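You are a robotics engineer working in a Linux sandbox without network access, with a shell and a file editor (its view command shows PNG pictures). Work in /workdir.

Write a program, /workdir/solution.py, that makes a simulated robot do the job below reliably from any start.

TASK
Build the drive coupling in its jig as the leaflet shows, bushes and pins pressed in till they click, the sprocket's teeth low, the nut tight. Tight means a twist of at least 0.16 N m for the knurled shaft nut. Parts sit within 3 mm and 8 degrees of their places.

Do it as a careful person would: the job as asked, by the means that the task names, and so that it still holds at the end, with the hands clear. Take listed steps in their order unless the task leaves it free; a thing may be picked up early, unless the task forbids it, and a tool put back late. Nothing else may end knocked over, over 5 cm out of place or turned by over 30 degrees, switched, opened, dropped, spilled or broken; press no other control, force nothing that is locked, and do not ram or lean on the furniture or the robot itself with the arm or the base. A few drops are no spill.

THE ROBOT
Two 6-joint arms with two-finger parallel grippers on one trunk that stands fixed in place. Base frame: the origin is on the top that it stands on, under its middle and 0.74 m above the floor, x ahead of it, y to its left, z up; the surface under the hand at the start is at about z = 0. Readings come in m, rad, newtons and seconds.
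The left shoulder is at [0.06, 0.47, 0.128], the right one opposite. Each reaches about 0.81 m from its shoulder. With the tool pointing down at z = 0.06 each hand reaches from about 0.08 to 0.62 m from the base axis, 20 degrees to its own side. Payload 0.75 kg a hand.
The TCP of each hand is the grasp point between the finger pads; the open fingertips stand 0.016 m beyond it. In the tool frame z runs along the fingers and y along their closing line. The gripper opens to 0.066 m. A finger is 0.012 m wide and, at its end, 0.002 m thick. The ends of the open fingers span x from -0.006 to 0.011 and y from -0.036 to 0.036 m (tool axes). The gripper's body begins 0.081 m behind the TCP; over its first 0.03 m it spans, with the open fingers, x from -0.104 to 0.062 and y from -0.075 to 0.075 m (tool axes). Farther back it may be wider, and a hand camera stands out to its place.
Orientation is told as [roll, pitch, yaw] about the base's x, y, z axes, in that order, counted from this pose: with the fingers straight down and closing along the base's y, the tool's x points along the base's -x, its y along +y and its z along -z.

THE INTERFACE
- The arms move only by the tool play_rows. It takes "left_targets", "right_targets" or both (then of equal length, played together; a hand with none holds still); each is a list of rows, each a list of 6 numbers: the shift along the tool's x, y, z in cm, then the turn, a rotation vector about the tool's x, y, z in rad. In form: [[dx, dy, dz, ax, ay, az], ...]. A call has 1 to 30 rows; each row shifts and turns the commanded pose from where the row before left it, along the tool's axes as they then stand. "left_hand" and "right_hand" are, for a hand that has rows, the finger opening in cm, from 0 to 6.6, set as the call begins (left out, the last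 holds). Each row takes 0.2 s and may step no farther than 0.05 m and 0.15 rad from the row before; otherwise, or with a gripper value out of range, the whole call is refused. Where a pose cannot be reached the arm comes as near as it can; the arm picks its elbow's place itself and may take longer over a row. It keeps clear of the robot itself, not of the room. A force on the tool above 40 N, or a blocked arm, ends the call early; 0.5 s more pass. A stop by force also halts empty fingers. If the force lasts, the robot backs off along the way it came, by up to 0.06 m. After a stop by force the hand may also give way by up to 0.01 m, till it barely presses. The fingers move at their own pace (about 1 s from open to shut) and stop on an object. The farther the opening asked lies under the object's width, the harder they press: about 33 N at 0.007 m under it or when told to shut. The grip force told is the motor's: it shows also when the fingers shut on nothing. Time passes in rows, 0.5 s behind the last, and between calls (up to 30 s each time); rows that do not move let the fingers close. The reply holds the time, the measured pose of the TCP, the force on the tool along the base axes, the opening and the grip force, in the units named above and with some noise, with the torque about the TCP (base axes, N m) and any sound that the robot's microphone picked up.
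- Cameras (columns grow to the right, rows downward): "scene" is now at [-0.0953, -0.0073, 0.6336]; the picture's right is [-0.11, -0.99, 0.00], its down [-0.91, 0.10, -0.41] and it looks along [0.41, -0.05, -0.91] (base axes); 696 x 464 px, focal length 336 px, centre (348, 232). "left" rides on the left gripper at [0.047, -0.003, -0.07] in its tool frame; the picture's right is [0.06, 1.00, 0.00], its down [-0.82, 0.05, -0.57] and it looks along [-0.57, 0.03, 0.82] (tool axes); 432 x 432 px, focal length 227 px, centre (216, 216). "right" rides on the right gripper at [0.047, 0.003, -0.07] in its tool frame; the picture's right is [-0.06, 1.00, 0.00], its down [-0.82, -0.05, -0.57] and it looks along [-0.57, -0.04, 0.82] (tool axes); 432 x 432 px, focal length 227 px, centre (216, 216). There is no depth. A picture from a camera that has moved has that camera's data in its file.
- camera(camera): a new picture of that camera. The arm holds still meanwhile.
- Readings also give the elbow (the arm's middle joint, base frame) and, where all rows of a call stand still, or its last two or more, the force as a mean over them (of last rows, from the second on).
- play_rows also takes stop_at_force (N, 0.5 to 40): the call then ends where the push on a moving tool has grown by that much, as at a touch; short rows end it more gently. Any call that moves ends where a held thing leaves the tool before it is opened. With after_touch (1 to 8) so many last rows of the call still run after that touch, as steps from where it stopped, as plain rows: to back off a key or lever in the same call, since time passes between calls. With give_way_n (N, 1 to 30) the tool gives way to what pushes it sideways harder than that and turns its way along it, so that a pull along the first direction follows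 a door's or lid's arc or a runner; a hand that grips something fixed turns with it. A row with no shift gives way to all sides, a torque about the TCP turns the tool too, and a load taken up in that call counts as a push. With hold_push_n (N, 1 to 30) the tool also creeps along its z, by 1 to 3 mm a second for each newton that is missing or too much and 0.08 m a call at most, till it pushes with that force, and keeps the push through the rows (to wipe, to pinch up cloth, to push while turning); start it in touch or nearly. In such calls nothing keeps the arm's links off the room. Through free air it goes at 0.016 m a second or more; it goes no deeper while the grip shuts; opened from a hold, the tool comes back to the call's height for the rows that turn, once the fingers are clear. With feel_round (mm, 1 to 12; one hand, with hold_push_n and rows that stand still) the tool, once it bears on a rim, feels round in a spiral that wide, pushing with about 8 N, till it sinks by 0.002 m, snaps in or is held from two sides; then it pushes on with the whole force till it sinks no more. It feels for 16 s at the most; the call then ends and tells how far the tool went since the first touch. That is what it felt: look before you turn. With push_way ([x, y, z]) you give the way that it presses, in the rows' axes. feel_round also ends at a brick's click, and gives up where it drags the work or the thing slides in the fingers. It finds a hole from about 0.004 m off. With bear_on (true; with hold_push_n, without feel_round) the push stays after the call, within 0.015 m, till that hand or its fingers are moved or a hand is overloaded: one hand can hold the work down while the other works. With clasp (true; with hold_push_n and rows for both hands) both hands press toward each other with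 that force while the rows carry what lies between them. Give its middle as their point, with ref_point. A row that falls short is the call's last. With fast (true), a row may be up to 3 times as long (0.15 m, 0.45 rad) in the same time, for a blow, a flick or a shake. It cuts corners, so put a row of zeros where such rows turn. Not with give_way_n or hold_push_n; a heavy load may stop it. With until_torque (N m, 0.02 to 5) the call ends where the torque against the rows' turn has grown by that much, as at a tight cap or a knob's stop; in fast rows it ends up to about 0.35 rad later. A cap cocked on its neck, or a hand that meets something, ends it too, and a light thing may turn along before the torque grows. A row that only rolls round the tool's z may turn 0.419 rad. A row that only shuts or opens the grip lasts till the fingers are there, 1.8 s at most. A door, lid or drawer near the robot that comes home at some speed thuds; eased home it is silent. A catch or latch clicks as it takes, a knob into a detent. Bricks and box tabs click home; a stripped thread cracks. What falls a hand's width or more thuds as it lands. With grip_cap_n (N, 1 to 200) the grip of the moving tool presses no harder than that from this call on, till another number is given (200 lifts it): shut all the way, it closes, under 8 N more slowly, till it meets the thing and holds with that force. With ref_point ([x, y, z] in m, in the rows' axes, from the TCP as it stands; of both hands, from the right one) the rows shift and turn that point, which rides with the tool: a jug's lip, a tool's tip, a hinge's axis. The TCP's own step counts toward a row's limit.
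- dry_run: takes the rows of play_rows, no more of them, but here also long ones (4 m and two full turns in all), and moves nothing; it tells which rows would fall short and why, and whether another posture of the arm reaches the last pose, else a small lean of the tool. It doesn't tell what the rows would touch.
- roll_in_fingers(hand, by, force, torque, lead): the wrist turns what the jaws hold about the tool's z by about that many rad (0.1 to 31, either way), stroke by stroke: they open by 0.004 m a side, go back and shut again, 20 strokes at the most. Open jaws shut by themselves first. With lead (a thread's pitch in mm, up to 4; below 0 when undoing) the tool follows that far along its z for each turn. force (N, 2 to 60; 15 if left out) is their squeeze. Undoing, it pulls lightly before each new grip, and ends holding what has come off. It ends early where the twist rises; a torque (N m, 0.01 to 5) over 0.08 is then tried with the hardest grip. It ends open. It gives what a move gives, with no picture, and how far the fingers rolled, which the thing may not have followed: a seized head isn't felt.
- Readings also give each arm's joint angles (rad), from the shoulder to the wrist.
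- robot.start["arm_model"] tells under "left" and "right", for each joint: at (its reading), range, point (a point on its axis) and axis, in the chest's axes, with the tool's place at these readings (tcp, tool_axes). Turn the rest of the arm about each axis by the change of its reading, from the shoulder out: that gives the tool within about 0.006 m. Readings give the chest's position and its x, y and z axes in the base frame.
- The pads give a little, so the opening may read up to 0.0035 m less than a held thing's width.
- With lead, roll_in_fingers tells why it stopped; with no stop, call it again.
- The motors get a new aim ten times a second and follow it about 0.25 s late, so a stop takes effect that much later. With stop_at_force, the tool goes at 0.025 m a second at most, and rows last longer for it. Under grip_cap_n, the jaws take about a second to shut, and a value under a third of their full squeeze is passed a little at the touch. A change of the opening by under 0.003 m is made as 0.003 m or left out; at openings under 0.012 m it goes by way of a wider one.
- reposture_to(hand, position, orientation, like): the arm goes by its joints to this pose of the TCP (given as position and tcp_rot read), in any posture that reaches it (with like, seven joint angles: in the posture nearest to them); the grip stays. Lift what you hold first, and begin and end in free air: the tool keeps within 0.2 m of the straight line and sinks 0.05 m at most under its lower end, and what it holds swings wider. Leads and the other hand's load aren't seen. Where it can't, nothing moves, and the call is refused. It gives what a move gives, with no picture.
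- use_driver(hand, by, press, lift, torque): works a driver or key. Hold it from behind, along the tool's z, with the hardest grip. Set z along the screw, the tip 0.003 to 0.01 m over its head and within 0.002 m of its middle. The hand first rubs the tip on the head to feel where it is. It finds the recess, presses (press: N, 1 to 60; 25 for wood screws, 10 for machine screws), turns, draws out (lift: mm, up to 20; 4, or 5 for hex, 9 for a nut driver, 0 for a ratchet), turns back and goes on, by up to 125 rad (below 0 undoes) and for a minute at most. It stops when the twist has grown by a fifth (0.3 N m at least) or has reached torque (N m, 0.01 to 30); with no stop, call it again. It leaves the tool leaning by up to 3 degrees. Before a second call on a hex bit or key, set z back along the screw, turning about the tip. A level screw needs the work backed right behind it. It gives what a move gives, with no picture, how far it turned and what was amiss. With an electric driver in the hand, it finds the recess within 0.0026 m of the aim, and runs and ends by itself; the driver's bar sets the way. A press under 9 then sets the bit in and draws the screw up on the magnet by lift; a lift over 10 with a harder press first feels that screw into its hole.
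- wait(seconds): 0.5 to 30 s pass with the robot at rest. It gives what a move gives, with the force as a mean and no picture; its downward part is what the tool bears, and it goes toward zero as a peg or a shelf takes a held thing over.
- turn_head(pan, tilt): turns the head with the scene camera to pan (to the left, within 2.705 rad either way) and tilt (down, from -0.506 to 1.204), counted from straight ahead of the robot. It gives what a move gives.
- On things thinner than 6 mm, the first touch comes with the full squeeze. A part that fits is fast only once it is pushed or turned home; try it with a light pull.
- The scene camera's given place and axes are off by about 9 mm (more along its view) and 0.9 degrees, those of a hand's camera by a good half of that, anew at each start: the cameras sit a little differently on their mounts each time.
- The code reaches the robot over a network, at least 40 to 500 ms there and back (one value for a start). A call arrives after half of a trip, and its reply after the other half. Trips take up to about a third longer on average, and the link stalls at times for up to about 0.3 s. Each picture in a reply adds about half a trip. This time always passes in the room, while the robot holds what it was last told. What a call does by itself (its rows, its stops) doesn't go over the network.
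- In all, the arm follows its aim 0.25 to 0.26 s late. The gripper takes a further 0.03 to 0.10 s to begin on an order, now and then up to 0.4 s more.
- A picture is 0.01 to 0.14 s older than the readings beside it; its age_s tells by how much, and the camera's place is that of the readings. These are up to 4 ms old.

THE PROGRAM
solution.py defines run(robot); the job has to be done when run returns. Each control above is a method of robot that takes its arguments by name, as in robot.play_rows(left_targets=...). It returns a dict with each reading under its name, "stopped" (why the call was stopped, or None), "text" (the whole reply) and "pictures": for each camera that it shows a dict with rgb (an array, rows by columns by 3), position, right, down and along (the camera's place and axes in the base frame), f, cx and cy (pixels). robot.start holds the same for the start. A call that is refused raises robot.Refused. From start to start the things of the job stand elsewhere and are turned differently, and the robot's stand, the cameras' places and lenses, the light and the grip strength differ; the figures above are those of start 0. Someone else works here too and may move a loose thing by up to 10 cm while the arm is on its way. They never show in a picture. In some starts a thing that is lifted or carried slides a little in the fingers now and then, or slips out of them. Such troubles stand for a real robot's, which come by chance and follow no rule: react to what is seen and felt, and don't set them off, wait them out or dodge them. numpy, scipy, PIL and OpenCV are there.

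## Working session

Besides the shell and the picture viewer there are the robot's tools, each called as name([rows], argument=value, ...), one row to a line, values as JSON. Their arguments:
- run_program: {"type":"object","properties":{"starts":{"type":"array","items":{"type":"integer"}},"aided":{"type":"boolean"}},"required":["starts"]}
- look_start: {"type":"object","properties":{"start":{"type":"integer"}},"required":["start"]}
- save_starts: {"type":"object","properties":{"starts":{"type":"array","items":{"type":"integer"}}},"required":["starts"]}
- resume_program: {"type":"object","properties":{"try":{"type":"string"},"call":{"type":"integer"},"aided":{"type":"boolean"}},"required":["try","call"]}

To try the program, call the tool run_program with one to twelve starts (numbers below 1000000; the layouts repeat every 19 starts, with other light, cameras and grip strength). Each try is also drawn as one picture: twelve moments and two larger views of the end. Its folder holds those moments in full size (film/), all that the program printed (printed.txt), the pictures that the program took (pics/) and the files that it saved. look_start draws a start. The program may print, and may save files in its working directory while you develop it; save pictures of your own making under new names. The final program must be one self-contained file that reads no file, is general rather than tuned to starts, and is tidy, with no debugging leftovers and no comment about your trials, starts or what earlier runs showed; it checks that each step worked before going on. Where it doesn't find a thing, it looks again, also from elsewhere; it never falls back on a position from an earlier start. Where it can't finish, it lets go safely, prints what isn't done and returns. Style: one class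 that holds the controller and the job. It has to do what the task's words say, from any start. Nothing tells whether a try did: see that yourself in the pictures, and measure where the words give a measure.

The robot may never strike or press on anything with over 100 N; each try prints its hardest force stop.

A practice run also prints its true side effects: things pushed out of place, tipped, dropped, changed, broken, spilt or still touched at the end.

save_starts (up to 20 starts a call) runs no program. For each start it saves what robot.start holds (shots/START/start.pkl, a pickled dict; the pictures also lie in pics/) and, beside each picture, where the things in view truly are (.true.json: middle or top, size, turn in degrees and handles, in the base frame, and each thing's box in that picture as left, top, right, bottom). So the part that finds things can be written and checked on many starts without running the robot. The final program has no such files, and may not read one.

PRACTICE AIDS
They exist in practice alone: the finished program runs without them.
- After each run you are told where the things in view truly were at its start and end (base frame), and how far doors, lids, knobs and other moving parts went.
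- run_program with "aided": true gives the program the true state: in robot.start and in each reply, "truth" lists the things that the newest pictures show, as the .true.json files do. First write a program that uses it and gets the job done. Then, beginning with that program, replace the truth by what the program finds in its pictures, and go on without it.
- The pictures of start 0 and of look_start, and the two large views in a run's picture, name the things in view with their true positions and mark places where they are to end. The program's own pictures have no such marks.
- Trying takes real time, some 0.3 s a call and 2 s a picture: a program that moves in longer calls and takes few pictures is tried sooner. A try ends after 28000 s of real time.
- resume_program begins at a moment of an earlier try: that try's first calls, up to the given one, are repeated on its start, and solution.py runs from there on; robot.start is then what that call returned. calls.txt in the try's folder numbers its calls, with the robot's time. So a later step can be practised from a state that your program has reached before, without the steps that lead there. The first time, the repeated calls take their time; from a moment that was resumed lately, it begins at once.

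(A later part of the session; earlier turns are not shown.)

```bash
cd /workdir && cat src/c_vision.py src/d_arm.py src/e_find.py
```

```text
# ---------------------------------------------------------------- pictures

BENCH_RGB = np.array([92.0, 112.0, 134.0], np.float32)

# `quality` is the share of an outline that lies on edges; `evidence` also grows with its length.
Fit = namedtuple("Fit", "pose quality evidence covariance")


def told_pose(picture):
    left, _, right = np.linalg.svd(np.array([picture["right"], picture["down"], picture["along"]]).T)
    return pose(picture["position"], left @ right)


def make_view(picture, camera_pose):
    """A picture with its camera's pose, its gradients and a mask of what is hidden in it."""
    rgb = np.asarray(picture["rgb"], np.float32)
    smooth = cv2.GaussianBlur((rgb / 255) ** 0.8, (0, 0), 0.7)
    return SimpleNamespace(
        rgb=rgb, pose=camera_pose, f=picture["f"], centre=np.array([picture["cx"], picture["cy"]]) - 0.5,
        gx=cv2.Sobel(smooth, cv2.CV_32F, 1, 0) / 8, gy=cv2.Sobel(smooth, cv2.CV_32F, 0, 1) / 8,
        hidden=np.zeros(rgb.shape[:2], bool))


def heed_tint(view):
    """Let edges count more by warmth than by light, so that highlights on steel do not pass for them."""
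    red, _, blue = np.moveaxis(cv2.GaussianBlur(view.rgb, (0, 0), 0.7), -1, 0)
    warmth = (red - blue) / (red + blue + 6)
    view.gx = np.dstack([0.3 * view.gx, 0.45 * cv2.Sobel(warmth, cv2.CV_32F, 1, 0)])
    view.gy = np.dstack([0.3 * view.gy, 0.45 * cv2.Sobel(warmth, cv2.CV_32F, 0, 1)])


def project(view, points):
    local = carry(inverse(view.pose), points)
    return view.centre + view.f * local[..., :2] / np.maximum(local[..., 2:], 5 * MM)


def rays(view, pixels):
    pixels = np.asarray(pixels, float)
    return np.concatenate([(pixels - view.centre) / view.f, np.ones_like(pixels[..., :1])], -1) @ view.pose[:3, :3].T


def on_level(view, pixels, z):
    """Where the pixels' rays meet the level z."""
    ray = rays(view, pixels)
    return view.pose[:3, 3] + ray * (z - view.pose[2, 3]) / np.minimum(ray[..., 2:], -1e-3)


def in_sight(view, pixels):
    rows, columns = view.hidden.shape
    u, v = np.round(pixels).astype(int).T
    seen = (u > 2) & (v > 2) & (u < columns - 3) & (v < rows - 3)
    seen[seen] = ~view.hidden[v[seen], u[seen]]
    return seen


def sample(image, pixels):
    pixels = np.asarray(pixels, np.float32)
    return cv2.remap(image, pixels[..., 0], pixels[..., 1], cv2.INTER_LINEAR, borderMode=cv2.BORDER_CONSTANT)


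def paint(view, polygons, grow=0):
    canvas = np.zeros(view.hidden.shape, np.uint8)
    for polygon in polygons:
        outward = polygon - polygon.mean(0)
        inset = polygon - 0.5 * outward / (np.linalg.norm(outward, axis=1, keepdims=True) + 1e-9)
        corners = np.round(np.clip(inset, -3000, 3000) * 8).astype(np.int32)
        cv2.fillConvexPoly(canvas, cv2.convexHull(corners), 1, shift=3)
    if grow:
        canvas = cv2.dilate(canvas, np.ones((2 * grow + 1,) * 2, np.uint8))
    return canvas > 0


def silhouette(view, shape, place, grow=0):
    angles = np.arange(24) * np.pi / 12
    polygons = []
    for s in shape.solids:
        rim = np.c_[s.x + s.radius * np.cos(angles), s.y + s.radius * np.sin(angles)]
        points = carry(place, np.vstack([np.c_[rim, np.full(24, z)] for z in (s.bottom, s.top)]))
        points = points[carry(inverse(view.pose), points)[:, 2] > 5 * MM]
        if len(points) > 2:
            polygons.append(project(view, points))
    return paint(view, polygons, grow)


def finger_silhouette(view, tool, opening):
    polygons = []
    for corners in finger_corners(opening):
        outer, front, back, inner = project(view, carry(tool, corners))
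        ends = [a + (b - a) * 900 / np.linalg.norm(b - a) for a, b in ((front, outer), (back, inner))]
        polygons.append(np.array([ends[0], front, back, ends[1]]))
    return paint(view, polygons, grow=2)


def unobscured(points, eye, solids):
    """Which of the points no cylinder hides from the eye."""
    sight, free, skin = eye - points, np.ones(len(points), bool), 0.2 * MM
    a = (sight[:, :2] ** 2).sum(1) + 1e-12
    rise = np.where(abs(sight[:, 2]) < 1e-9, 1e-9, sight[:, 2])
    for s in solids:
        offset = points[:, :2] - (s.x, s.y)
        b = (offset * sight[:, :2]).sum(1)
        root = np.sqrt(np.maximum(b * b - a * ((offset ** 2).sum(1) - (s.radius - skin) ** 2), 0))
        low, high = (s.bottom + skin - points[:, 2]) / rise, (s.top - skin - points[:, 2]) / rise
        enter = np.maximum(np.maximum((-b - root) / a, np.minimum(low, high)), 0)
        leave = np.minimum((-b + root) / a, np.maximum(low, high))
        free &= leave <= enter
    return free


def outline(shape, eye, focal):
    """Points and tangents of the edges seen from the eye, all in the shape's frame."""
    density = focal / max(np.linalg.norm(eye), 0.05) / 2.5
    points, tangents = [np.zeros((0, 3))], [np.zeros((0, 3))]

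    def add_circle(size, centre, near_side_only=False):
        count = int(np.clip(2 * np.pi * size * density, 16, 120))
        angles = np.arange(count) * 2 * np.pi / count
        outward = np.c_[np.cos(angles), np.sin(angles), 0 * angles]
        if near_side_only:
            outward = outward[outward @ (eye - centre) > size]
        points.append(centre + size * outward)
        tangents.append(np.cross(UP, outward))

    def add_line(start, end, count):
        points.append(start + np.linspace(0.06, 0.94, count)[:, None] * (end - start))
        tangents.append(np.tile((end - start) / np.linalg.norm(end - start), (count, 1)))

    for s in shape.solids:
        if "t" in s.edges:
            add_circle(s.radius, np.array([s.x, s.y, s.top]), eye[2] < s.top)
        if "b" in s.edges:
            add_circle(s.radius, np.array([s.x, s.y, s.bottom]), eye[2] > s.bottom)
        toward = eye[:2] - (s.x, s.y)
        distance = np.hypot(*toward)
        if "s" in s.edges and distance > 1.2 * s.radius:
            count = int(max(2, (s.top - s.bottom) * density * distance / np.linalg.norm(eye)))
            for side in (1, -1):
                angle = heading(toward) + side * np.arccos(s.radius / distance)
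                foot = np.array([s.x + s.radius * np.cos(angle), s.y + s.radius * np.sin(angle), s.bottom])
                add_line(foot, foot + (s.top - s.bottom) * UP, count)
    for c in shape.circles:
        if (eye[2] - c.z) * c.facing > 0:
            add_circle(c.radius, np.array([c.x, c.y, c.z]))
    for start, end in shape.lines:
        add_line(start, end, int(np.linalg.norm(end - start) / MM))
    points, tangents = np.vstack(points), np.vstack(tangents)
    free = unobscured(points, eye, shape.solids)
    return np.array([points[free], tangents[free]])


def visible_edges(view, shape, place):
    """The outline's points that the picture shows, with their pixels and normals."""
    scale = np.array([1, shape.squash, 1])
    points, tangents = scale * outline(shape, (inverse(place) @ view.pose)[:3, 3] / scale, view.f)
    pixels = project(view, carry(place, points))
    along = project(view, carry(place, points + 0.1 * MM * tangents)) - pixels
    normals = along[:, ::-1] * [1, -1] / (np.linalg.norm(along, axis=1, keepdims=True) + 1e-12)
    seen = in_sight(view, pixels)
    return points[seen], pixels[seen], normals[seen]


def edge_strength(view, pixels, normals):
    """The colour gradient across and along each edge, at a row of pixels for each."""
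    gx, gy = sample(view.gx, pixels), sample(view.gy, pixels)
    nx, ny = normals[:, None, :1], normals[:, None, 1:]
    return np.linalg.norm(gx * nx + gy * ny, axis=2), np.linalg.norm(gx * ny - gy * nx, axis=2)


def slide_outline(view, shape, place, reach):
    """Slide the outline up to `reach` pixels over the picture; give its best score and the pose there."""
    points, pixels, normals = visible_edges(view, shape, place)
    if len(points) < 12:
        return 0.0, place
    steps = np.arange(-reach, reach + 0.1, 1.5)
    offsets = np.stack(np.meshgrid(steps, steps), -1).reshape(-1, 2)
    stride = 1 + len(points) // 120
    across, along = edge_strength(view, pixels[::stride, None] + offsets, normals[::stride])
    scores = (np.maximum(across - along, 0) / (across + 0.03)).mean(0)
    middle, eye = pixels.mean(0), pose(view.pose[:3, 3])
    turn = swing(rays(view, middle), rays(view, middle + offsets[scores.argmax()]))
    return float(scores.max()), eye @ turn @ inverse(eye) @ place


def fit_outline(view, shape, place, doubt, prior=None, axes=None, spans=(5, 4, 3, 2, 2, 1.5, 1.5)):
    """Refine a pose on the picture's edges.

    `doubt` is the prior's spread along and about `axes` (its own if left out), in mm and degrees.
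    """
    prior = place if prior is None else prior
    spread = np.multiply(doubt, [MM] * 3 + [DEG] * 3)
    pull = adjoint(np.eye(4) if axes is None else inverse(axes) @ prior) / spread[:, None]
    pull = pull.T @ pull
    for span in spans:
        points, pixels, normals = visible_edges(view, shape, place)
        if len(points) < 12:
            return Fit(place, 0.0, 0.0, np.linalg.inv(pull))
        steps = np.arange(-span - 0.5, span + 0.6, 0.5)
        across, along = edge_strength(view, pixels[:, None] + steps[:, None] * normals[:, None], normals)
        inner = across[:, 1:-1]
        peaks = inner * (inner >= across[:, :-2]) * (inner > across[:, 2:]) * (inner > 1.5 * along[:, 1:-1])
        index, best = np.arange(len(points)), (peaks * np.exp(-0.5 * (steps[1:-1] / span) ** 2)).argmax(1)
        before, peak, after = (across[index, best + k] for k in range(3))
        trust = (peaks.max(1) > 0) * peak ** 2 / (peak ** 2 + 0.012 ** 2)
        miss = steps[best + 1] + np.clip(0.25 * (before - after) / np.minimum(before - 2 * peak + after, -1e-9), -1, 1)
        relative = inverse(view.pose) @ place
        local = carry(relative, points)
        slope = np.c_[normals, -(normals * local[:, :2]).sum(1) / local[:, 2]] * (view.f / local[:, 2:])
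        slope = slope @ relative[:3, :3]
        jacobian = np.c_[slope, np.cross(points, slope)]
        home, step = to_twist(inverse(place) @ prior), np.zeros(6)
        for _ in range(4):
            weight = trust / (1 + ((miss - jacobian @ step) / (0.3 * span)) ** 2)
            normal_matrix = jacobian.T @ (jacobian * weight[:, None]) + pull
            step = np.linalg.solve(normal_matrix, jacobian.T @ (weight * miss) + pull @ home)
        place = place @ from_twist(step)
    quality = float(np.mean(trust * (abs(miss - jacobian @ step) < 1)))
    return Fit(place, quality, (quality - 0.3) * len(points), np.linalg.inv(normal_matrix))


def best_fit(fits):
    return max(fits, key=lambda fit: fit.evidence, default=None)


def fit_resting(view, shape, start, reach, yaws=(0,), doubt=(10, 10, 1.5, 0.4, 0.4, 10)):
    """Fit a shape that rests as at `start`, but may lie some pixels off and be turned by so many degrees."""
    middle = carry(start, (0, 0, height(shape) / 2))
    tries = []
    for yaw in yaws:
        turned = pose(middle) @ turn_z(yaw * DEG) @ pose(-middle) @ start
        score, slid = slide_outline(view, shape, turned, reach)
        spot = on_level(view, project(view, carry(slid, (0, 0, height(shape) / 2))), middle[2])
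        tries.append((score, pose(spot - middle) @ turned))
    tries.sort(key=lambda pair: -pair[0])
    return best_fit(fit_outline(view, shape, place, doubt, axes=pose(place[:3, 3])) for _, place in tries[:3])


def classify_pixels(view):
    """Masks of what stands out from the blue bench, and of its colours, evened for light and cast."""
    rgb = cv2.GaussianBlur(view.rgb, (0, 0), 0.6)
    rows, columns = view.hidden.shape
    spots = on_level(view, np.stack(np.meshgrid(np.arange(columns), np.arange(rows)), -1), 0.0)
    within = (spots[..., 0] > -0.2) & (spots[..., 0] < 0.75) & (abs(spots[..., 1]) < 0.7) & ~view.hidden
    tint = (rgb[..., 0] - rgb[..., 2]) / (rgb[..., 0] + rgb[..., 2] + 6)
    usual = np.percentile(tint[within], 25) if within.any() else 0.0
    bare = (within & (abs(tint - usual) < 0.06)).astype(np.float32)[..., None]
    size = int(np.clip(0.06 * view.f / view.pose[2, 3], 15, 60)) | 1
    total = np.dstack([rgb * bare, bare])
    total = cv2.blur(cv2.blur(total, (size, size)), (size, size)) + 0.01 * total.mean((0, 1)) + 1e-6
    red, green, blue = np.moveaxis(rgb * BENCH_RGB * total[..., 3:] / total[..., :3], -1, 0)
    warmth, light = (red - blue) / (red + blue + 6), (red + green + blue) / BENCH_RGB.sum()
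    ruddy = (red - green) / (red + green + 6)
    thing = within & ((warmth > -0.085) | (light < 0.45) | (light > 1.4))
    return SimpleNamespace(thing=thing, bare=within & ~thing, spots=spots, warmth=warmth, light=light, ruddy=ruddy)


# ---------------------------------------------------------------- arms

# Joints: waist, shoulder, elbow, forearm roll, wrist pitch, wrist roll.
SHOULDERS = {"left": np.array([0.06, 0.47, 0.1279]), "right": np.array([0.06, -0.47, 0.1279])}
SENSES = {"left": np.array([-1, 1, 1, -1, 1, -1.0]), "right": np.ones(6)}
UPPER_ARM, FOREARM, WRIST, ELBOW_BEND = 0.30586, 0.3, 0.1997, 0.19595
LOWEST = np.array([-3.0, -1.75, 0.36, -2.95, 0.3, -2.95])
HIGHEST = np.array([3.0, 1.16, 3.0, 2.95, 2.12, 2.95])
DOWN = turn_y(np.pi)


def links(hand, joints):
    """The frames of the six joints and of the tool."""
    q = joints * SENSES[hand]
    waist = pose(SHOULDERS[hand]) @ turn_z(q[0])
    shoulder = waist @ turn_y(q[1] + ELBOW_BEND)
    elbow = shoulder @ shift(z=UPPER_ARM) @ turn_y(q[2] - ELBOW_BEND)
    forearm = elbow @ shift(z=FOREARM) @ turn_z(q[3])
    wrist = forearm @ turn_y(q[4])
    palm = wrist @ turn_z(q[5])
    return waist, shoulder, elbow, forearm, wrist, palm, palm @ shift(z=WRIST)


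def forward(hand, joints):
    return links(hand, joints)[-1]


def backward(hand, tool):
    """The joints that give a tool pose; the elbow is straight if it is out of reach."""
    wrist = tool[:3, 3] - WRIST * tool[:3, 2] - SHOULDERS[hand]
    bend = np.arccos(np.clip((wrist @ wrist - UPPER_ARM ** 2 - FOREARM ** 2) / (2 * UPPER_ARM * FOREARM), -1, 1))
    rise = np.arctan2(np.hypot(*wrist[:2]), wrist[2]) - np.arctan2(FOREARM * np.sin(bend),
                                                                   UPPER_ARM + FOREARM * np.cos(bend))
    rest = (turn_z(heading(wrist)) @ turn_y(rise + bend)).T[:3, :3] @ tool[:3, :3]
    return SENSES[hand] * [heading(wrist), rise - ELBOW_BEND, bend + ELBOW_BEND, heading(rest[:, 2]),
                           np.arccos(np.clip(rest[2, 2], -1, 1)), np.arctan2(rest[2, 1], -rest[2, 0])]


def leeway(joints):
    """How far the joints are inside their ranges."""
    return float(min((joints - LOWEST).min(), (HIGHEST - joints).min()))


def joint_axes(hand, frames):
    return np.array([f[:3, i] for f, i in zip(frames, (2, 1, 1, 2, 1, 2))]) * SENSES[hand][:, None]


def leverage(hand, joints):
    """Torque on each joint for a force and torque at the TCP."""
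    frames = links(hand, joints)
    axes = joint_axes(hand, frames)
    return np.c_[np.cross(axes, [frames[-1][:3, 3] - f[:3, 3] for f in frames[:6]]), axes]


def weight_torques(hand, joints, load=0.0):
    frames = links(hand, joints)
    axes, origins = joint_axes(hand, frames), np.array([f[:3, 3] for f in frames[:6]])
    torques = np.zeros(6)
    for link, mass, middle in ((1, 0.8, (0, 0, 0.2)), (2, 0.75, (0, 0, 0.17)), (5, 0.7, (-0.005, 0, 0.08)),
                               (5, load, (0, 0, WRIST))):
        arms = carry(frames[link], middle) - origins[:link + 1]
        torques[:link + 1] -= 9.81 * mass * (arms[:, 1] * axes[:link + 1, 0] - arms[:, 0] * axes[:link + 1, 1])
    return torques


def read_pose(reply, hand):
    return pose(reply[hand + "_position"], Rotation.from_euler("xyz", reply[hand + "_tcp_rot"]).as_matrix()) @ DOWN
# ---------------------------------------------------------------- finding parts

# Ranges of light, warmth and ruddiness that tell the parts' materials apart.
LOOKS = {
    "upper hub": ((0.9, 9), (-0.1, 0.09), (-1, 0.05)),
    "ring": ((0.55, 1.8), (0.15, 1), (0.07, 1)),
    "bush": ((0, 0.75), (-0.15, 0.1), (-1, 0.07)),
    "pin": ((0.85, 9), (-0.1, 0.07), (-1, 0.05)),
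    "bearing": ((0.8, 2.5), (-0.04, 0.25), (0.06, 1)),
    "collar": ((0.55, 1.8), (0.08, 1), (0, 0.24)),
    "sprocket": ((0, 0.9), (-0.15, 0.1), (-1, 0.07)),
    "nut": ((0.85, 9), (-0.1, 0.07), (-1, 0.05)),
}


def blobs(view, mask):
    """The mask's patches with their holes filled: each a crop of the view, its slices, its pixels and its area."""
    contours = cv2.findContours(mask.astype(np.uint8), cv2.RETR_EXTERNAL, cv2.CHAIN_APPROX_NONE)[0]
    for contour in contours:
        x, y, wide, tall = cv2.boundingRect(contour)
        pad = max(wide, tall) // 2
        x0, y0 = max(x - pad, 0), max(y - pad, 0)
        window = np.s_[y0:y + tall + pad, x0:x + wide + pad]
        crop = SimpleNamespace(pose=view.pose, f=view.f, centre=view.centre - (x0, y0), hidden=view.hidden[window])
        filled = cv2.drawContours(np.zeros(crop.hidden.shape, np.uint8), [contour - (x0, y0)], 0, 1, -1) > 0
        ray = rays(view, (x + wide / 2, y + tall / 2))
        area = filled.sum() * (view.pose[2, 3] / ray[2] / view.f) ** 2 / np.linalg.norm(ray)
        if filled.sum() > 25:
            yield crop, window, filled, area


def middle_of(mask):
    return np.argwhere(mask).mean(0)[::-1]


def match_silhouette(crop, filled, shape, rest):
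    """Lay a resting shape over a patch; give their overlap and its pose."""
    level = carry(rest, (0, 0, height(shape) / 2))[2]
    lies = abs(rest[2, 2]) < 0.9

    def moments(mask):
        spots = on_level(crop, np.argwhere(mask)[:, ::-1], level)[:, :2]
        return spots.mean(0), heading(np.linalg.eigh(np.cov(spots.T))[1][:, 1]) if lies else 0.0

    (middle, direction), matches = moments(filled), []
    for yaw in (direction, direction + np.pi) if lies else (0.0,):
        spot = middle
        for _ in range(4):
            place = shift(*spot) @ turn_z(yaw) @ rest
            drawn = silhouette(crop, shape, place) & ~crop.hidden
            matches.append(((drawn & filled).sum() / (drawn | filled).sum(), place))
            if drawn.sum() > 5:
                drawn_middle, drawn_direction = moments(drawn)
                spot, yaw = spot + middle - drawn_middle, yaw + wrap(direction - drawn_direction, np.pi)
    return max(matches, key=lambda match: match[0])


def find_parts(view, pixels):
    """The loose parts that a picture shows on the bench."""
    found = []
    closed = cv2.morphologyEx(pixels.thing.astype(np.uint8), cv2.MORPH_CLOSE, np.ones((3, 3), np.uint8))
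    for crop, window, filled, area in blobs(view, closed):
        if not 150e-6 < area < 0.013:
            continue
        own = filled & pixels.thing[window]
        looks = [np.percentile(image[window][own], share)
                 for image, share in ((pixels.light, 60), (pixels.warmth, 60), (pixels.ruddy, 90))]
        guesses = [(*match_silhouette(crop, filled, SHAPES[kind], rest), kind, stance)
                   for kind in LOOSE if all(low < look < high for look, (low, high) in zip(looks, LOOKS[kind]))
                   for stance, rest in STANCES[kind].items()]
        overlap, place, kind, stance = max(guesses, key=lambda guess: guess[0], default=(0, None, None, None))
        if overlap > 0.62:
            found.append(SimpleNamespace(kind=kind, stance=stance, pose=place, overlap=overlap, doubt=0))
    return found


def find_hub(view, pixels):
    """The lower hub: the bright disc whose edges fit it best."""
    shape, fits = SHAPES["lower hub"], []
    bright = (pixels.thing & (pixels.light > 1.1) & (abs(pixels.warmth) < 0.12)).astype(np.uint8)
    for _, window, filled, area in blobs(view, cv2.morphologyEx(bright, cv2.MORPH_OPEN, np.ones((5, 5), np.uint8))):
        if 0.004 < area < 0.02:
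            spot = on_level(view, middle_of(filled) + (window[1].start, window[0].start), HUB_FACE)
            tries = [slide_outline(view, shape, pose(spot) @ turn_z(yaw), 9) for yaw in np.arange(-45, 45, 10) * DEG]
            fits.append(fit_outline(view, shape, max(tries, key=lambda t: t[0])[1],
                                    (10, 10, 3, 0.5, 0.5, 10), spans=(3, 2, 2, 1.5)))
    return max(fits, key=lambda fit: fit.quality, default=None)
```

```bash
cd /workdir && cat src/f_room.py; sed -n 1,240p src/g_job.py
```

```text
# ---------------------------------------------------------------- free room

# Obstacles are upright columns: x, y, radius, bottom, top.
ROBOT_COLUMNS = np.array(
    [(0, 0, 0.055, 0, 0.02), (0, 0, 0.04, 0, 0.12)]
    + [(-0.4 * z, 0, 0.04, z - 0.05, z + 0.05) for z in np.arange(0.1, 0.6, 0.07)]
    + [(x, y, size, 0, top) for y in (-0.47, 0.47)
       for x, size, top in ((0.06, 0.105, 0.012), (0.06, 0.075, 0.16), (-0.08, 0.075, 0.08))])
GRID_CORNER, GRID_STEP, GRID_SHAPE = np.array([-0.3, -0.75, 0.005]), 0.01, (115, 151, 33)
LEAFLET_LEAN = 0.48

# Between the fingertips: the middle of the pads, and the spot that the hand rolls about.
PAD_TIP = np.array([2.6, 0, 16]) * MM
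ROLL_TIP = np.array([-1.0, 0, 16]) * MM


def columns(shape, place):
    rows = []
    for s in shape.solids:
        ends = carry(place, [(s.x, s.y, z) for z in (s.bottom, (s.bottom + s.top) / 2, s.top)])
        if abs(place[2, 2]) > 0.95:
            rows.append((*ends[1, :2], s.radius, ends[:, 2].min(), ends[:, 2].max()))
        else:
            rows += [(x, y, s.radius, z - s.radius, z + s.radius) for x, y, z in ends]
    return np.array(rows)


@lru_cache
def gripper_points(opening):
    """Points on the gripper in the tool frame; the fourth value is the room that each needs."""
    points = []
    for back in (0, 8, 16, 26, 36, 50, 66, 82):
        points += [(x, side * (opening / MM / 2 + y), 16 - back, back / 16)
                   for x in (-3 - 0.3 * back, 2, 8 + 0.24 * back) for y in (0, min(2 + 0.42 * back, 24))
                   for side in (1, -1)]
    points += [(x, y, z, 8) for x in (-25, 0, 25) for y in range(-75, 76, 25) for z in (-83, -125)]
    points += [(x, y, z, 8) for x in (45, 68) for y in (-12, 12) for z in (-68, -100)]
    points += [(x, y, z, 8) for x in (-113, -82, -50) for y in (-35, 0, 35) for z in (-96, -152)]
    points += [(0, 0, z, 45) for z in (-160, -200)]
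    return np.array(points) * MM


def shape_points(shape, place):
    angles = np.arange(12) * np.pi / 6
    points = [(s.radius * np.cos(a), s.radius * np.sin(a), z)
              for s in shape.solids for z in (s.bottom, s.top) for a in angles]
    return np.c_[carry(place, points), np.zeros(len(points))]


def column_gaps(points, obstacles):
    """Each point's distance from the nearest column."""
    x, y, size, bottom, top = obstacles.T
    beside = np.hypot(points[:, :1] - x, points[:, 1:2] - y) - size
    beyond = np.maximum(points[:, 2:] - top, bottom - points[:, 2:])
    return np.where((beside > 0) & (beyond > 0), np.hypot(beside, beyond), np.maximum(beside, beyond)).min(1)


def clutter_field(view, pixels, known):
    """Distances to whatever else stands on the bench, taken as tall as the picture allows.

    Small things and the wooden block are low, and the pale leaflet leans away on its stand.
    """
    square = np.ones((3, 3), np.uint8)
    unknown = cv2.morphologyEx((~pixels.bare & ~known).astype(np.uint8), cv2.MORPH_OPEN, square) > 0
    low, leaflet = np.zeros_like(unknown), np.zeros_like(unknown)
    for _, window, filled, area in blobs(view, unknown):
        wooden = 0.1 < np.median(pixels.warmth[window][filled]) < 0.4
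        low[window] |= filled & (area < 0.002 or (area < 0.02 and wooden))
    for _, window, filled, area in blobs(view, pixels.thing & (pixels.light > 1.15) & (abs(pixels.warmth) < 0.15)):
        leaflet[window] |= (cv2.dilate(cv2.fillConvexPoly(np.zeros(filled.shape, np.uint8), cv2.convexHull(
            np.argwhere(filled)[:, ::-1]), 1), square, iterations=4) > 0) & (area > 0.02)
    cells = GRID_CORNER + GRID_STEP * np.moveaxis(np.indices(GRID_SHAPE, np.float32), 0, -1)
    u, v = np.moveaxis(np.round(project(view, cells)).astype(np.int32), -1, 0)
    u, v = np.clip(u, 0, unknown.shape[1] - 1), np.clip(v, 0, unknown.shape[0] - 1)
    taken = np.cumprod(unknown[v, u] & ~(low[v, u] & (cells[..., 2] > 0.03)), axis=2, dtype=bool)
    for level in range(1, GRID_SHAPE[2]):
        behind_foot = np.roll(taken[..., 0], round(LEAFLET_LEAN * level), axis=0)
        taken[..., level] &= behind_foot | ~leaflet[v[..., 0], u[..., 0]]
    for x, y, size, *_ in ROBOT_COLUMNS:
        taken[np.hypot(cells[:, :, 0, 0] - x, cells[:, :, 0, 1] - y) < size + 0.035] = False
    return (distance_transform_edt(~taken) - 0.5).astype(np.float32) * GRID_STEP


def clutter_gaps(points, field):
    cells = (points - GRID_CORNER) / GRID_STEP
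    above = np.maximum(cells[:, 2] - GRID_SHAPE[2] + 1, 0) * GRID_STEP
    return map_coordinates(field, cells.T, order=1, mode="nearest") + above
# ---------------------------------------------------------------- the job

# Where the fingertips end above a part's foot and the width that they hold there (in mm), the
# part's mass, and the tool's leans from the part's axis at the jig (in degrees, with their costs).
Grip = namedtuple("Grip", "tips width mass leans")
UPRIGHT = {0: 0, 15: 5, -15: 5}
GRIPS = {
    "ring": Grip(1, 44, 0.06, UPRIGHT),
    "bush": Grip(16.5, 24, 0.01, UPRIGHT),
    "upper hub": Grip(30, 16, 0.4, UPRIGHT),
    "pin": Grip(34.5, 17, 0.04, {54: 0, 62: 1, 48: 1}),
    "bearing": Grip(1, 35, 0.05, UPRIGHT),
    "collar": Grip(1.5, 25, 0.03, UPRIGHT),
    "sprocket": Grip(6.5, 30, 0.08, UPRIGHT),
    "nut": Grip(1.5, 28, 0.06, {0: 0}),
}
BENCH_LEANS = {"upright": {0: 0, 15: 1, -15: 1, 28: 2, -28: 2}, "lying": {84: 0, 69: 1, 99: 1, 54: 2, 114: 2}}

# The leaflet's steps: the part, its places on the lower hub, and the heights over the hub's face
# of its foot when it is home, when it begins to fit, and when it clears all (in mm).
Step = namedtuple("Step", "kind places seat mouth clear")
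MIDDLE = [(0, 0)]
STEPS = (
    Step("ring", MIDDLE, 0, 15, 15),
    Step("bush", HOLES, -17.2, 0, 0),
    Step("upper hub", MIDDLE, 9, 15, 15),
    Step("pin", HOLES, -13.3, 21, 21),
    Step("bearing", MIDDLE, 35, 74, 87),
    Step("collar", MIDDLE, 46, 74, 87),
    Step("sprocket", MIDDLE, 60, 74, 87),
    Step("nut", MIDDLE, 76, 87, 87),
)
PUSH_FITS = ("bush", "pin")

# How far apart the fingertips stand to press on a part, and how high over its foot (in mm).
PRESSES = {"ring": (35, 9), "bush": (14, 24.5), "upper hub": (24, 26), "pin": (4, 47), "bearing": (24, 11),
           "collar": (20, 14), "sprocket": (22, 16), "nut": (18, 16)}

# The joints trail their aims by a droop for each N m of weight and by the play of their friction.
DROOP = np.array([0, 3, 3, 10, 10, 0]) * 1e-3
PLAY = np.array([4, 9, 8, 1.5, 2, 5]) * 1e-3
NEAR_ENOUGH = np.array([4, 7, 6, 15, 15, 7]) * 1e-3
ROLL = np.array([0, 0, 0, 0, 0, 1.0])
ROCK = 0.013 * ROLL
STROKE = 5.6
FINE = [1, 3, 4]

# An arm's errors: six joint offsets, the fingers' place on the wrist, and the sag of three joints.
USUAL_ERRORS = np.r_[np.zeros(6), 1.1 * MM, 0.5 * MM, 0, 0.2 * DEG, 0, 0, 0, 0, -0.4 * DEG]
ERROR_SPREAD = np.r_[np.array([1, 1, 1, 3, 3, 3]) * DEG, [0.7 * MM] * 3, np.array([0.5, 0.5, 0.5, 0.05, 0.1, 0.5]) * DEG]

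OPEN = 0.066
HOVER = 0.045
DETOUR = 4
LOOKOUTS = ((0.12, 0.32), (0.08, 0.16), (0.2, 0.04), (0.28, 0.16), (0.44, 0.05), (0.44, 0.22), (0.28, 0.32),
            (0.44, 0.4), (0.28, 0.48), (0.42, 0.56), (-0.04, 0.28))
Plan = namedtuple("Plan", "cost hand grasp tool")


def true_pose(hand, joints, torques, errors):
    sag = np.r_[0, errors[12:], errors[14], 0] * torques
    return forward(hand, joints + errors[:6] + sag) @ from_twist(errors[6:12])


def grasp_pose(kind, tilt):
    """The tool's pose on a part: the pads pinch its axis a little behind their tips."""
    depth = 6 * MM
    rise = 0 if kind == "pin" else 4 * MM * abs(np.sin(tilt * DEG))
    tip = ROLL_TIP if kind == "nut" else PAD_TIP
    return shift(z=GRIPS[kind].tips * MM + depth + rise) @ turn_y(tilt * DEG) @ DOWN @ pose(depth * UP - tip)


def spins(place, count=24):
    return [place @ turn_z(angle) for angle in np.arange(count) * 2 * np.pi / count]


class Setback(Exception):
    """A step did not work and has to be tried again."""


class CouplingBuilder:
    def __init__(self, robot):
        self.robot = robot
        self.reply = robot.start
        self.arms = {hand: SimpleNamespace(
            aim=self.joints(hand), sense=np.zeros(6), stuck=np.zeros(6), errors=USUAL_ERRORS, opening=OPEN, held=None,
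            mount=inverse(read_pose(robot.start, hand)) @ told_pose(robot.start["pictures"][hand])) for hand in HANDS}
        self.hub = None
        self.fitted = []
        self.parts = []
        self.misses = []
        self.searches = 0
        self.unaccounted = False
        self.sightings = []
        self.sounds = []
        self.scene_error = np.eye(4)
        self.clutter = np.ones(GRID_SHAPE, np.float32)

    # ------------------------------------------------------------ where the arms are

    def joints(self, hand):
        return backward(hand, read_pose(self.reply, hand))

    def torques(self, hand, joints):
        held = self.arms[hand].held
        return weight_torques(hand, joints, GRIPS[held.kind].mass if held else 0.0)

    def tool(self, hand, joints=None):
        """Where the fingers truly are at these readings of the joints."""
        joints = self.joints(hand) if joints is None else joints
        return true_pose(hand, joints, self.torques(hand, joints), self.arms[hand].errors)

    def joints_for(self, hand, tool):
        errors = self.arms[hand].errors
        joints = backward(hand, tool @ inverse(from_twist(errors[6:12]))) - errors[:6]
        return joints - np.r_[0, errors[12:], errors[14], 0] * self.torques(hand, joints)

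    def width(self, hand):
        return self.reply[hand + "_gripper_width"]

    # ------------------------------------------------------------ moving

    def play(self, hand, aims, **options):
        """Send the joints' aims as rows."""
        arm, rows = self.arms[hand], []
        for aim in aims:
            count = 1
            while True:
                tools = [forward(hand, joints) for joints in np.linspace(arm.aim, aim, count + 1)]
                steps = np.array([to_twist(inverse(a) @ b) for a, b in zip(tools, tools[1:])])
                if (np.linalg.norm(steps.reshape(-1, 2, 3), axis=2) < (0.048, 0.148)).all():
                    break
                count += 1
            rows += (steps * [100, 100, 100, 1, 1, 1]).tolist()
            arm.aim = aim
        for first in range(0, len(rows), 30):
            self.reply = self.robot.play_rows(**{hand + "_targets": rows[first:first + 30]}, **options)
            self.sounds += [sound for sound in [self.reply.get("heard")] if sound]
            reason = self.reply["stopped"]
            if reason:
                self.take_aim(hand)
                raise Setback(f"the {hand} arm was stopped: {reason}")
        if "out of reach" in self.reply["text"]:
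            self.take_aim(hand)

    def rock(self, hand, aims):
        """Play small steps while rocking the hand, as the arm overlooks them otherwise."""
        self.play(hand, [aim + ROCK * (-1) ** i for i, aim in enumerate(aims)] + [aims[-1]])

    def follow(self, hand, path, **options):
        """Lead the joints along a path, ahead of it by their droop and play."""
        arm, begin = self.arms[hand], self.joints(hand)
        slack = np.clip(begin - arm.aim - DROOP * self.torques(hand, begin), -2.2 * PLAY, 2.2 * PLAY)
        aims, last = [], begin
        for joints in path:
            moving = abs(joints - last) > 2e-4
            sense = np.where(moving, np.sign(joints - last), arm.sense)
            slack = np.where(sense != arm.sense, -sense * PLAY, slack - sense * moving * arm.stuck * 0.25 * PLAY)
            arm.sense, arm.stuck, last = sense, np.zeros(6), np.where(moving, joints, last)
            aims.append(joints - DROOP * self.torques(hand, joints) - slack)
        self.play(hand, aims, **options)
        arm.stuck = (abs(self.joints(hand) - begin) < 0.25 * abs(last - begin)).astype(float)

    def slide(self, hand, target, pace=0.012, **options):
        """Move the tool along a straight line, easing out at its end."""
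        begin = self.tool(hand)
        twist = to_twist(inverse(begin) @ target)
        count = int(2 + max(np.linalg.norm(twist[:3]) / pace, np.linalg.norm(twist[3:]) / 0.08))
        shares = np.sin(np.linspace(0, np.pi / 2, count + 1)[1:])
        self.follow(hand, [self.joints_for(hand, begin @ from_twist(twist * s)) for s in shares], **options)

    def fine_turns(self, hand, point, way):
        """The turns of shoulder, forearm and wrist that move a point of the tool by a small way."""
        joints, turns = self.joints(hand), np.zeros(6)
        here = carry(self.tool(hand, joints), point)
        slopes = np.array([carry(self.tool(hand, joints + 1e-3 * unit), point) - here
                           for unit in np.eye(6)[FINE]]).T / 1e-3
        turns[FINE] = slopes.T @ np.linalg.solve(slopes @ slopes.T + 1e-4 * np.eye(3), way)
        return turns

    def home_in(self, hand, target, point=PAD_TIP, gap=0.0, run_up=8 * MM, pace=1.6 * MM):
        """Bring a point of the tool down to a gap over its place.

        The joints that stick most are set first and then left slack. The shoulder alone lowers
        the hand, and the wrist keeps it on its line.
        """
        arm, goal = self.arms[hand], carry(target, point)
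        start = self.joints_for(hand, target) + self.fine_turns(hand, point, (gap + run_up) * UP)
        for _ in range(4):
            now = self.joints(hand)
            off = abs(start - now) > NEAR_ENOUGH
            if not off.any():
                break
            self.follow(hand, [now + share * off * (start - now) for share in (0.4, 0.75, 0.93, 1)])
        now = self.joints(hand)
        aim = np.r_[(now - DROOP * self.torques(hand, now) + 0.7 * PLAY * [0, 1, 0, 0, 0, 0])[:3], arm.aim[3:]]
        arm.sense = np.array([0, 1.0, 0, 0, 0, 0])
        for count in range(14):
            miss = goal + gap * UP - carry(self.tool(hand), point)
            if count > 1 and miss[2] > -0.7 * MM and np.hypot(*miss[:2]) < 1.2 * MM + 0.1 * MM * count:
                return
            gain = max(1 / (count + 1.2), 0.3)
            aim = aim + self.fine_turns(hand, point, np.r_[gain * miss[:2], np.clip(miss[2], -pace, 0)])
            self.rock(hand, [aim, aim])
        raise Setback("the hand is held up")

    def push(self, hand, target, force):
        """Press down on a pose with the shoulder and the elbow, so that the wrist does not shove sideways."""
        arm = self.arms[hand]
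        joints = self.joints_for(hand, shift(z=(self.tool(hand) - target)[2, 3]) @ target)
        load = -force * leverage(hand, joints)[:, 2] * [0, 1, 1, 0, 0, 0]
        aim = joints + DROOP * (1.35 * load - self.torques(hand, joints)) + 0.6 * PLAY * np.sign(load)
        self.play(hand, np.linspace(arm.aim, aim, 6)[[1, 2, 3, 4, 5, 5]])
        arm.sense = np.zeros(6)

    def grip(self, hand, opening, **options):
        self.arms[hand].opening = opening
        self.play(hand, [self.arms[hand].aim], **{hand + "_hand": opening * 100}, **options)

    def take_aim(self, hand):
        """Tell the arm to stay where it is without pressing, so that its aim is known."""
        arm, joints = self.arms[hand], self.joints(hand)
        arm.aim, arm.sense = joints - DROOP * self.torques(hand, joints), np.zeros(6)
        tool = forward(hand, arm.aim)
        turn = Rotation.from_matrix((tool @ DOWN)[:3, :3]).as_euler("xyz")
        self.reply = self.robot.reposture_to(hand=hand, position=tool[:3, 3].tolist(), orientation=turn.tolist())

    # ------------------------------------------------------------ finding a way

    def assembly(self):
        """The shape of what is built so far, on the lower hub's face."""
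        shapes = [SHAPES["lower hub"]] + [raised(SHAPES[step.kind], step.seat, at) for step, at in self.fitted]
        return Shape(sum((s.solids for s in shapes), ()), sum((s.circles for s in shapes), ()))

    def obstacles(self, but=None):
        things = [(SHAPES[part.kind], part.pose) for part in self.parts if part is not but]
        if self.hub is not None:
            things += [(JIG, self.hub), (self.assembly(), self.hub)]
        return np.vstack([ROBOT_COLUMNS] + [columns(*thing) for thing in things])
```

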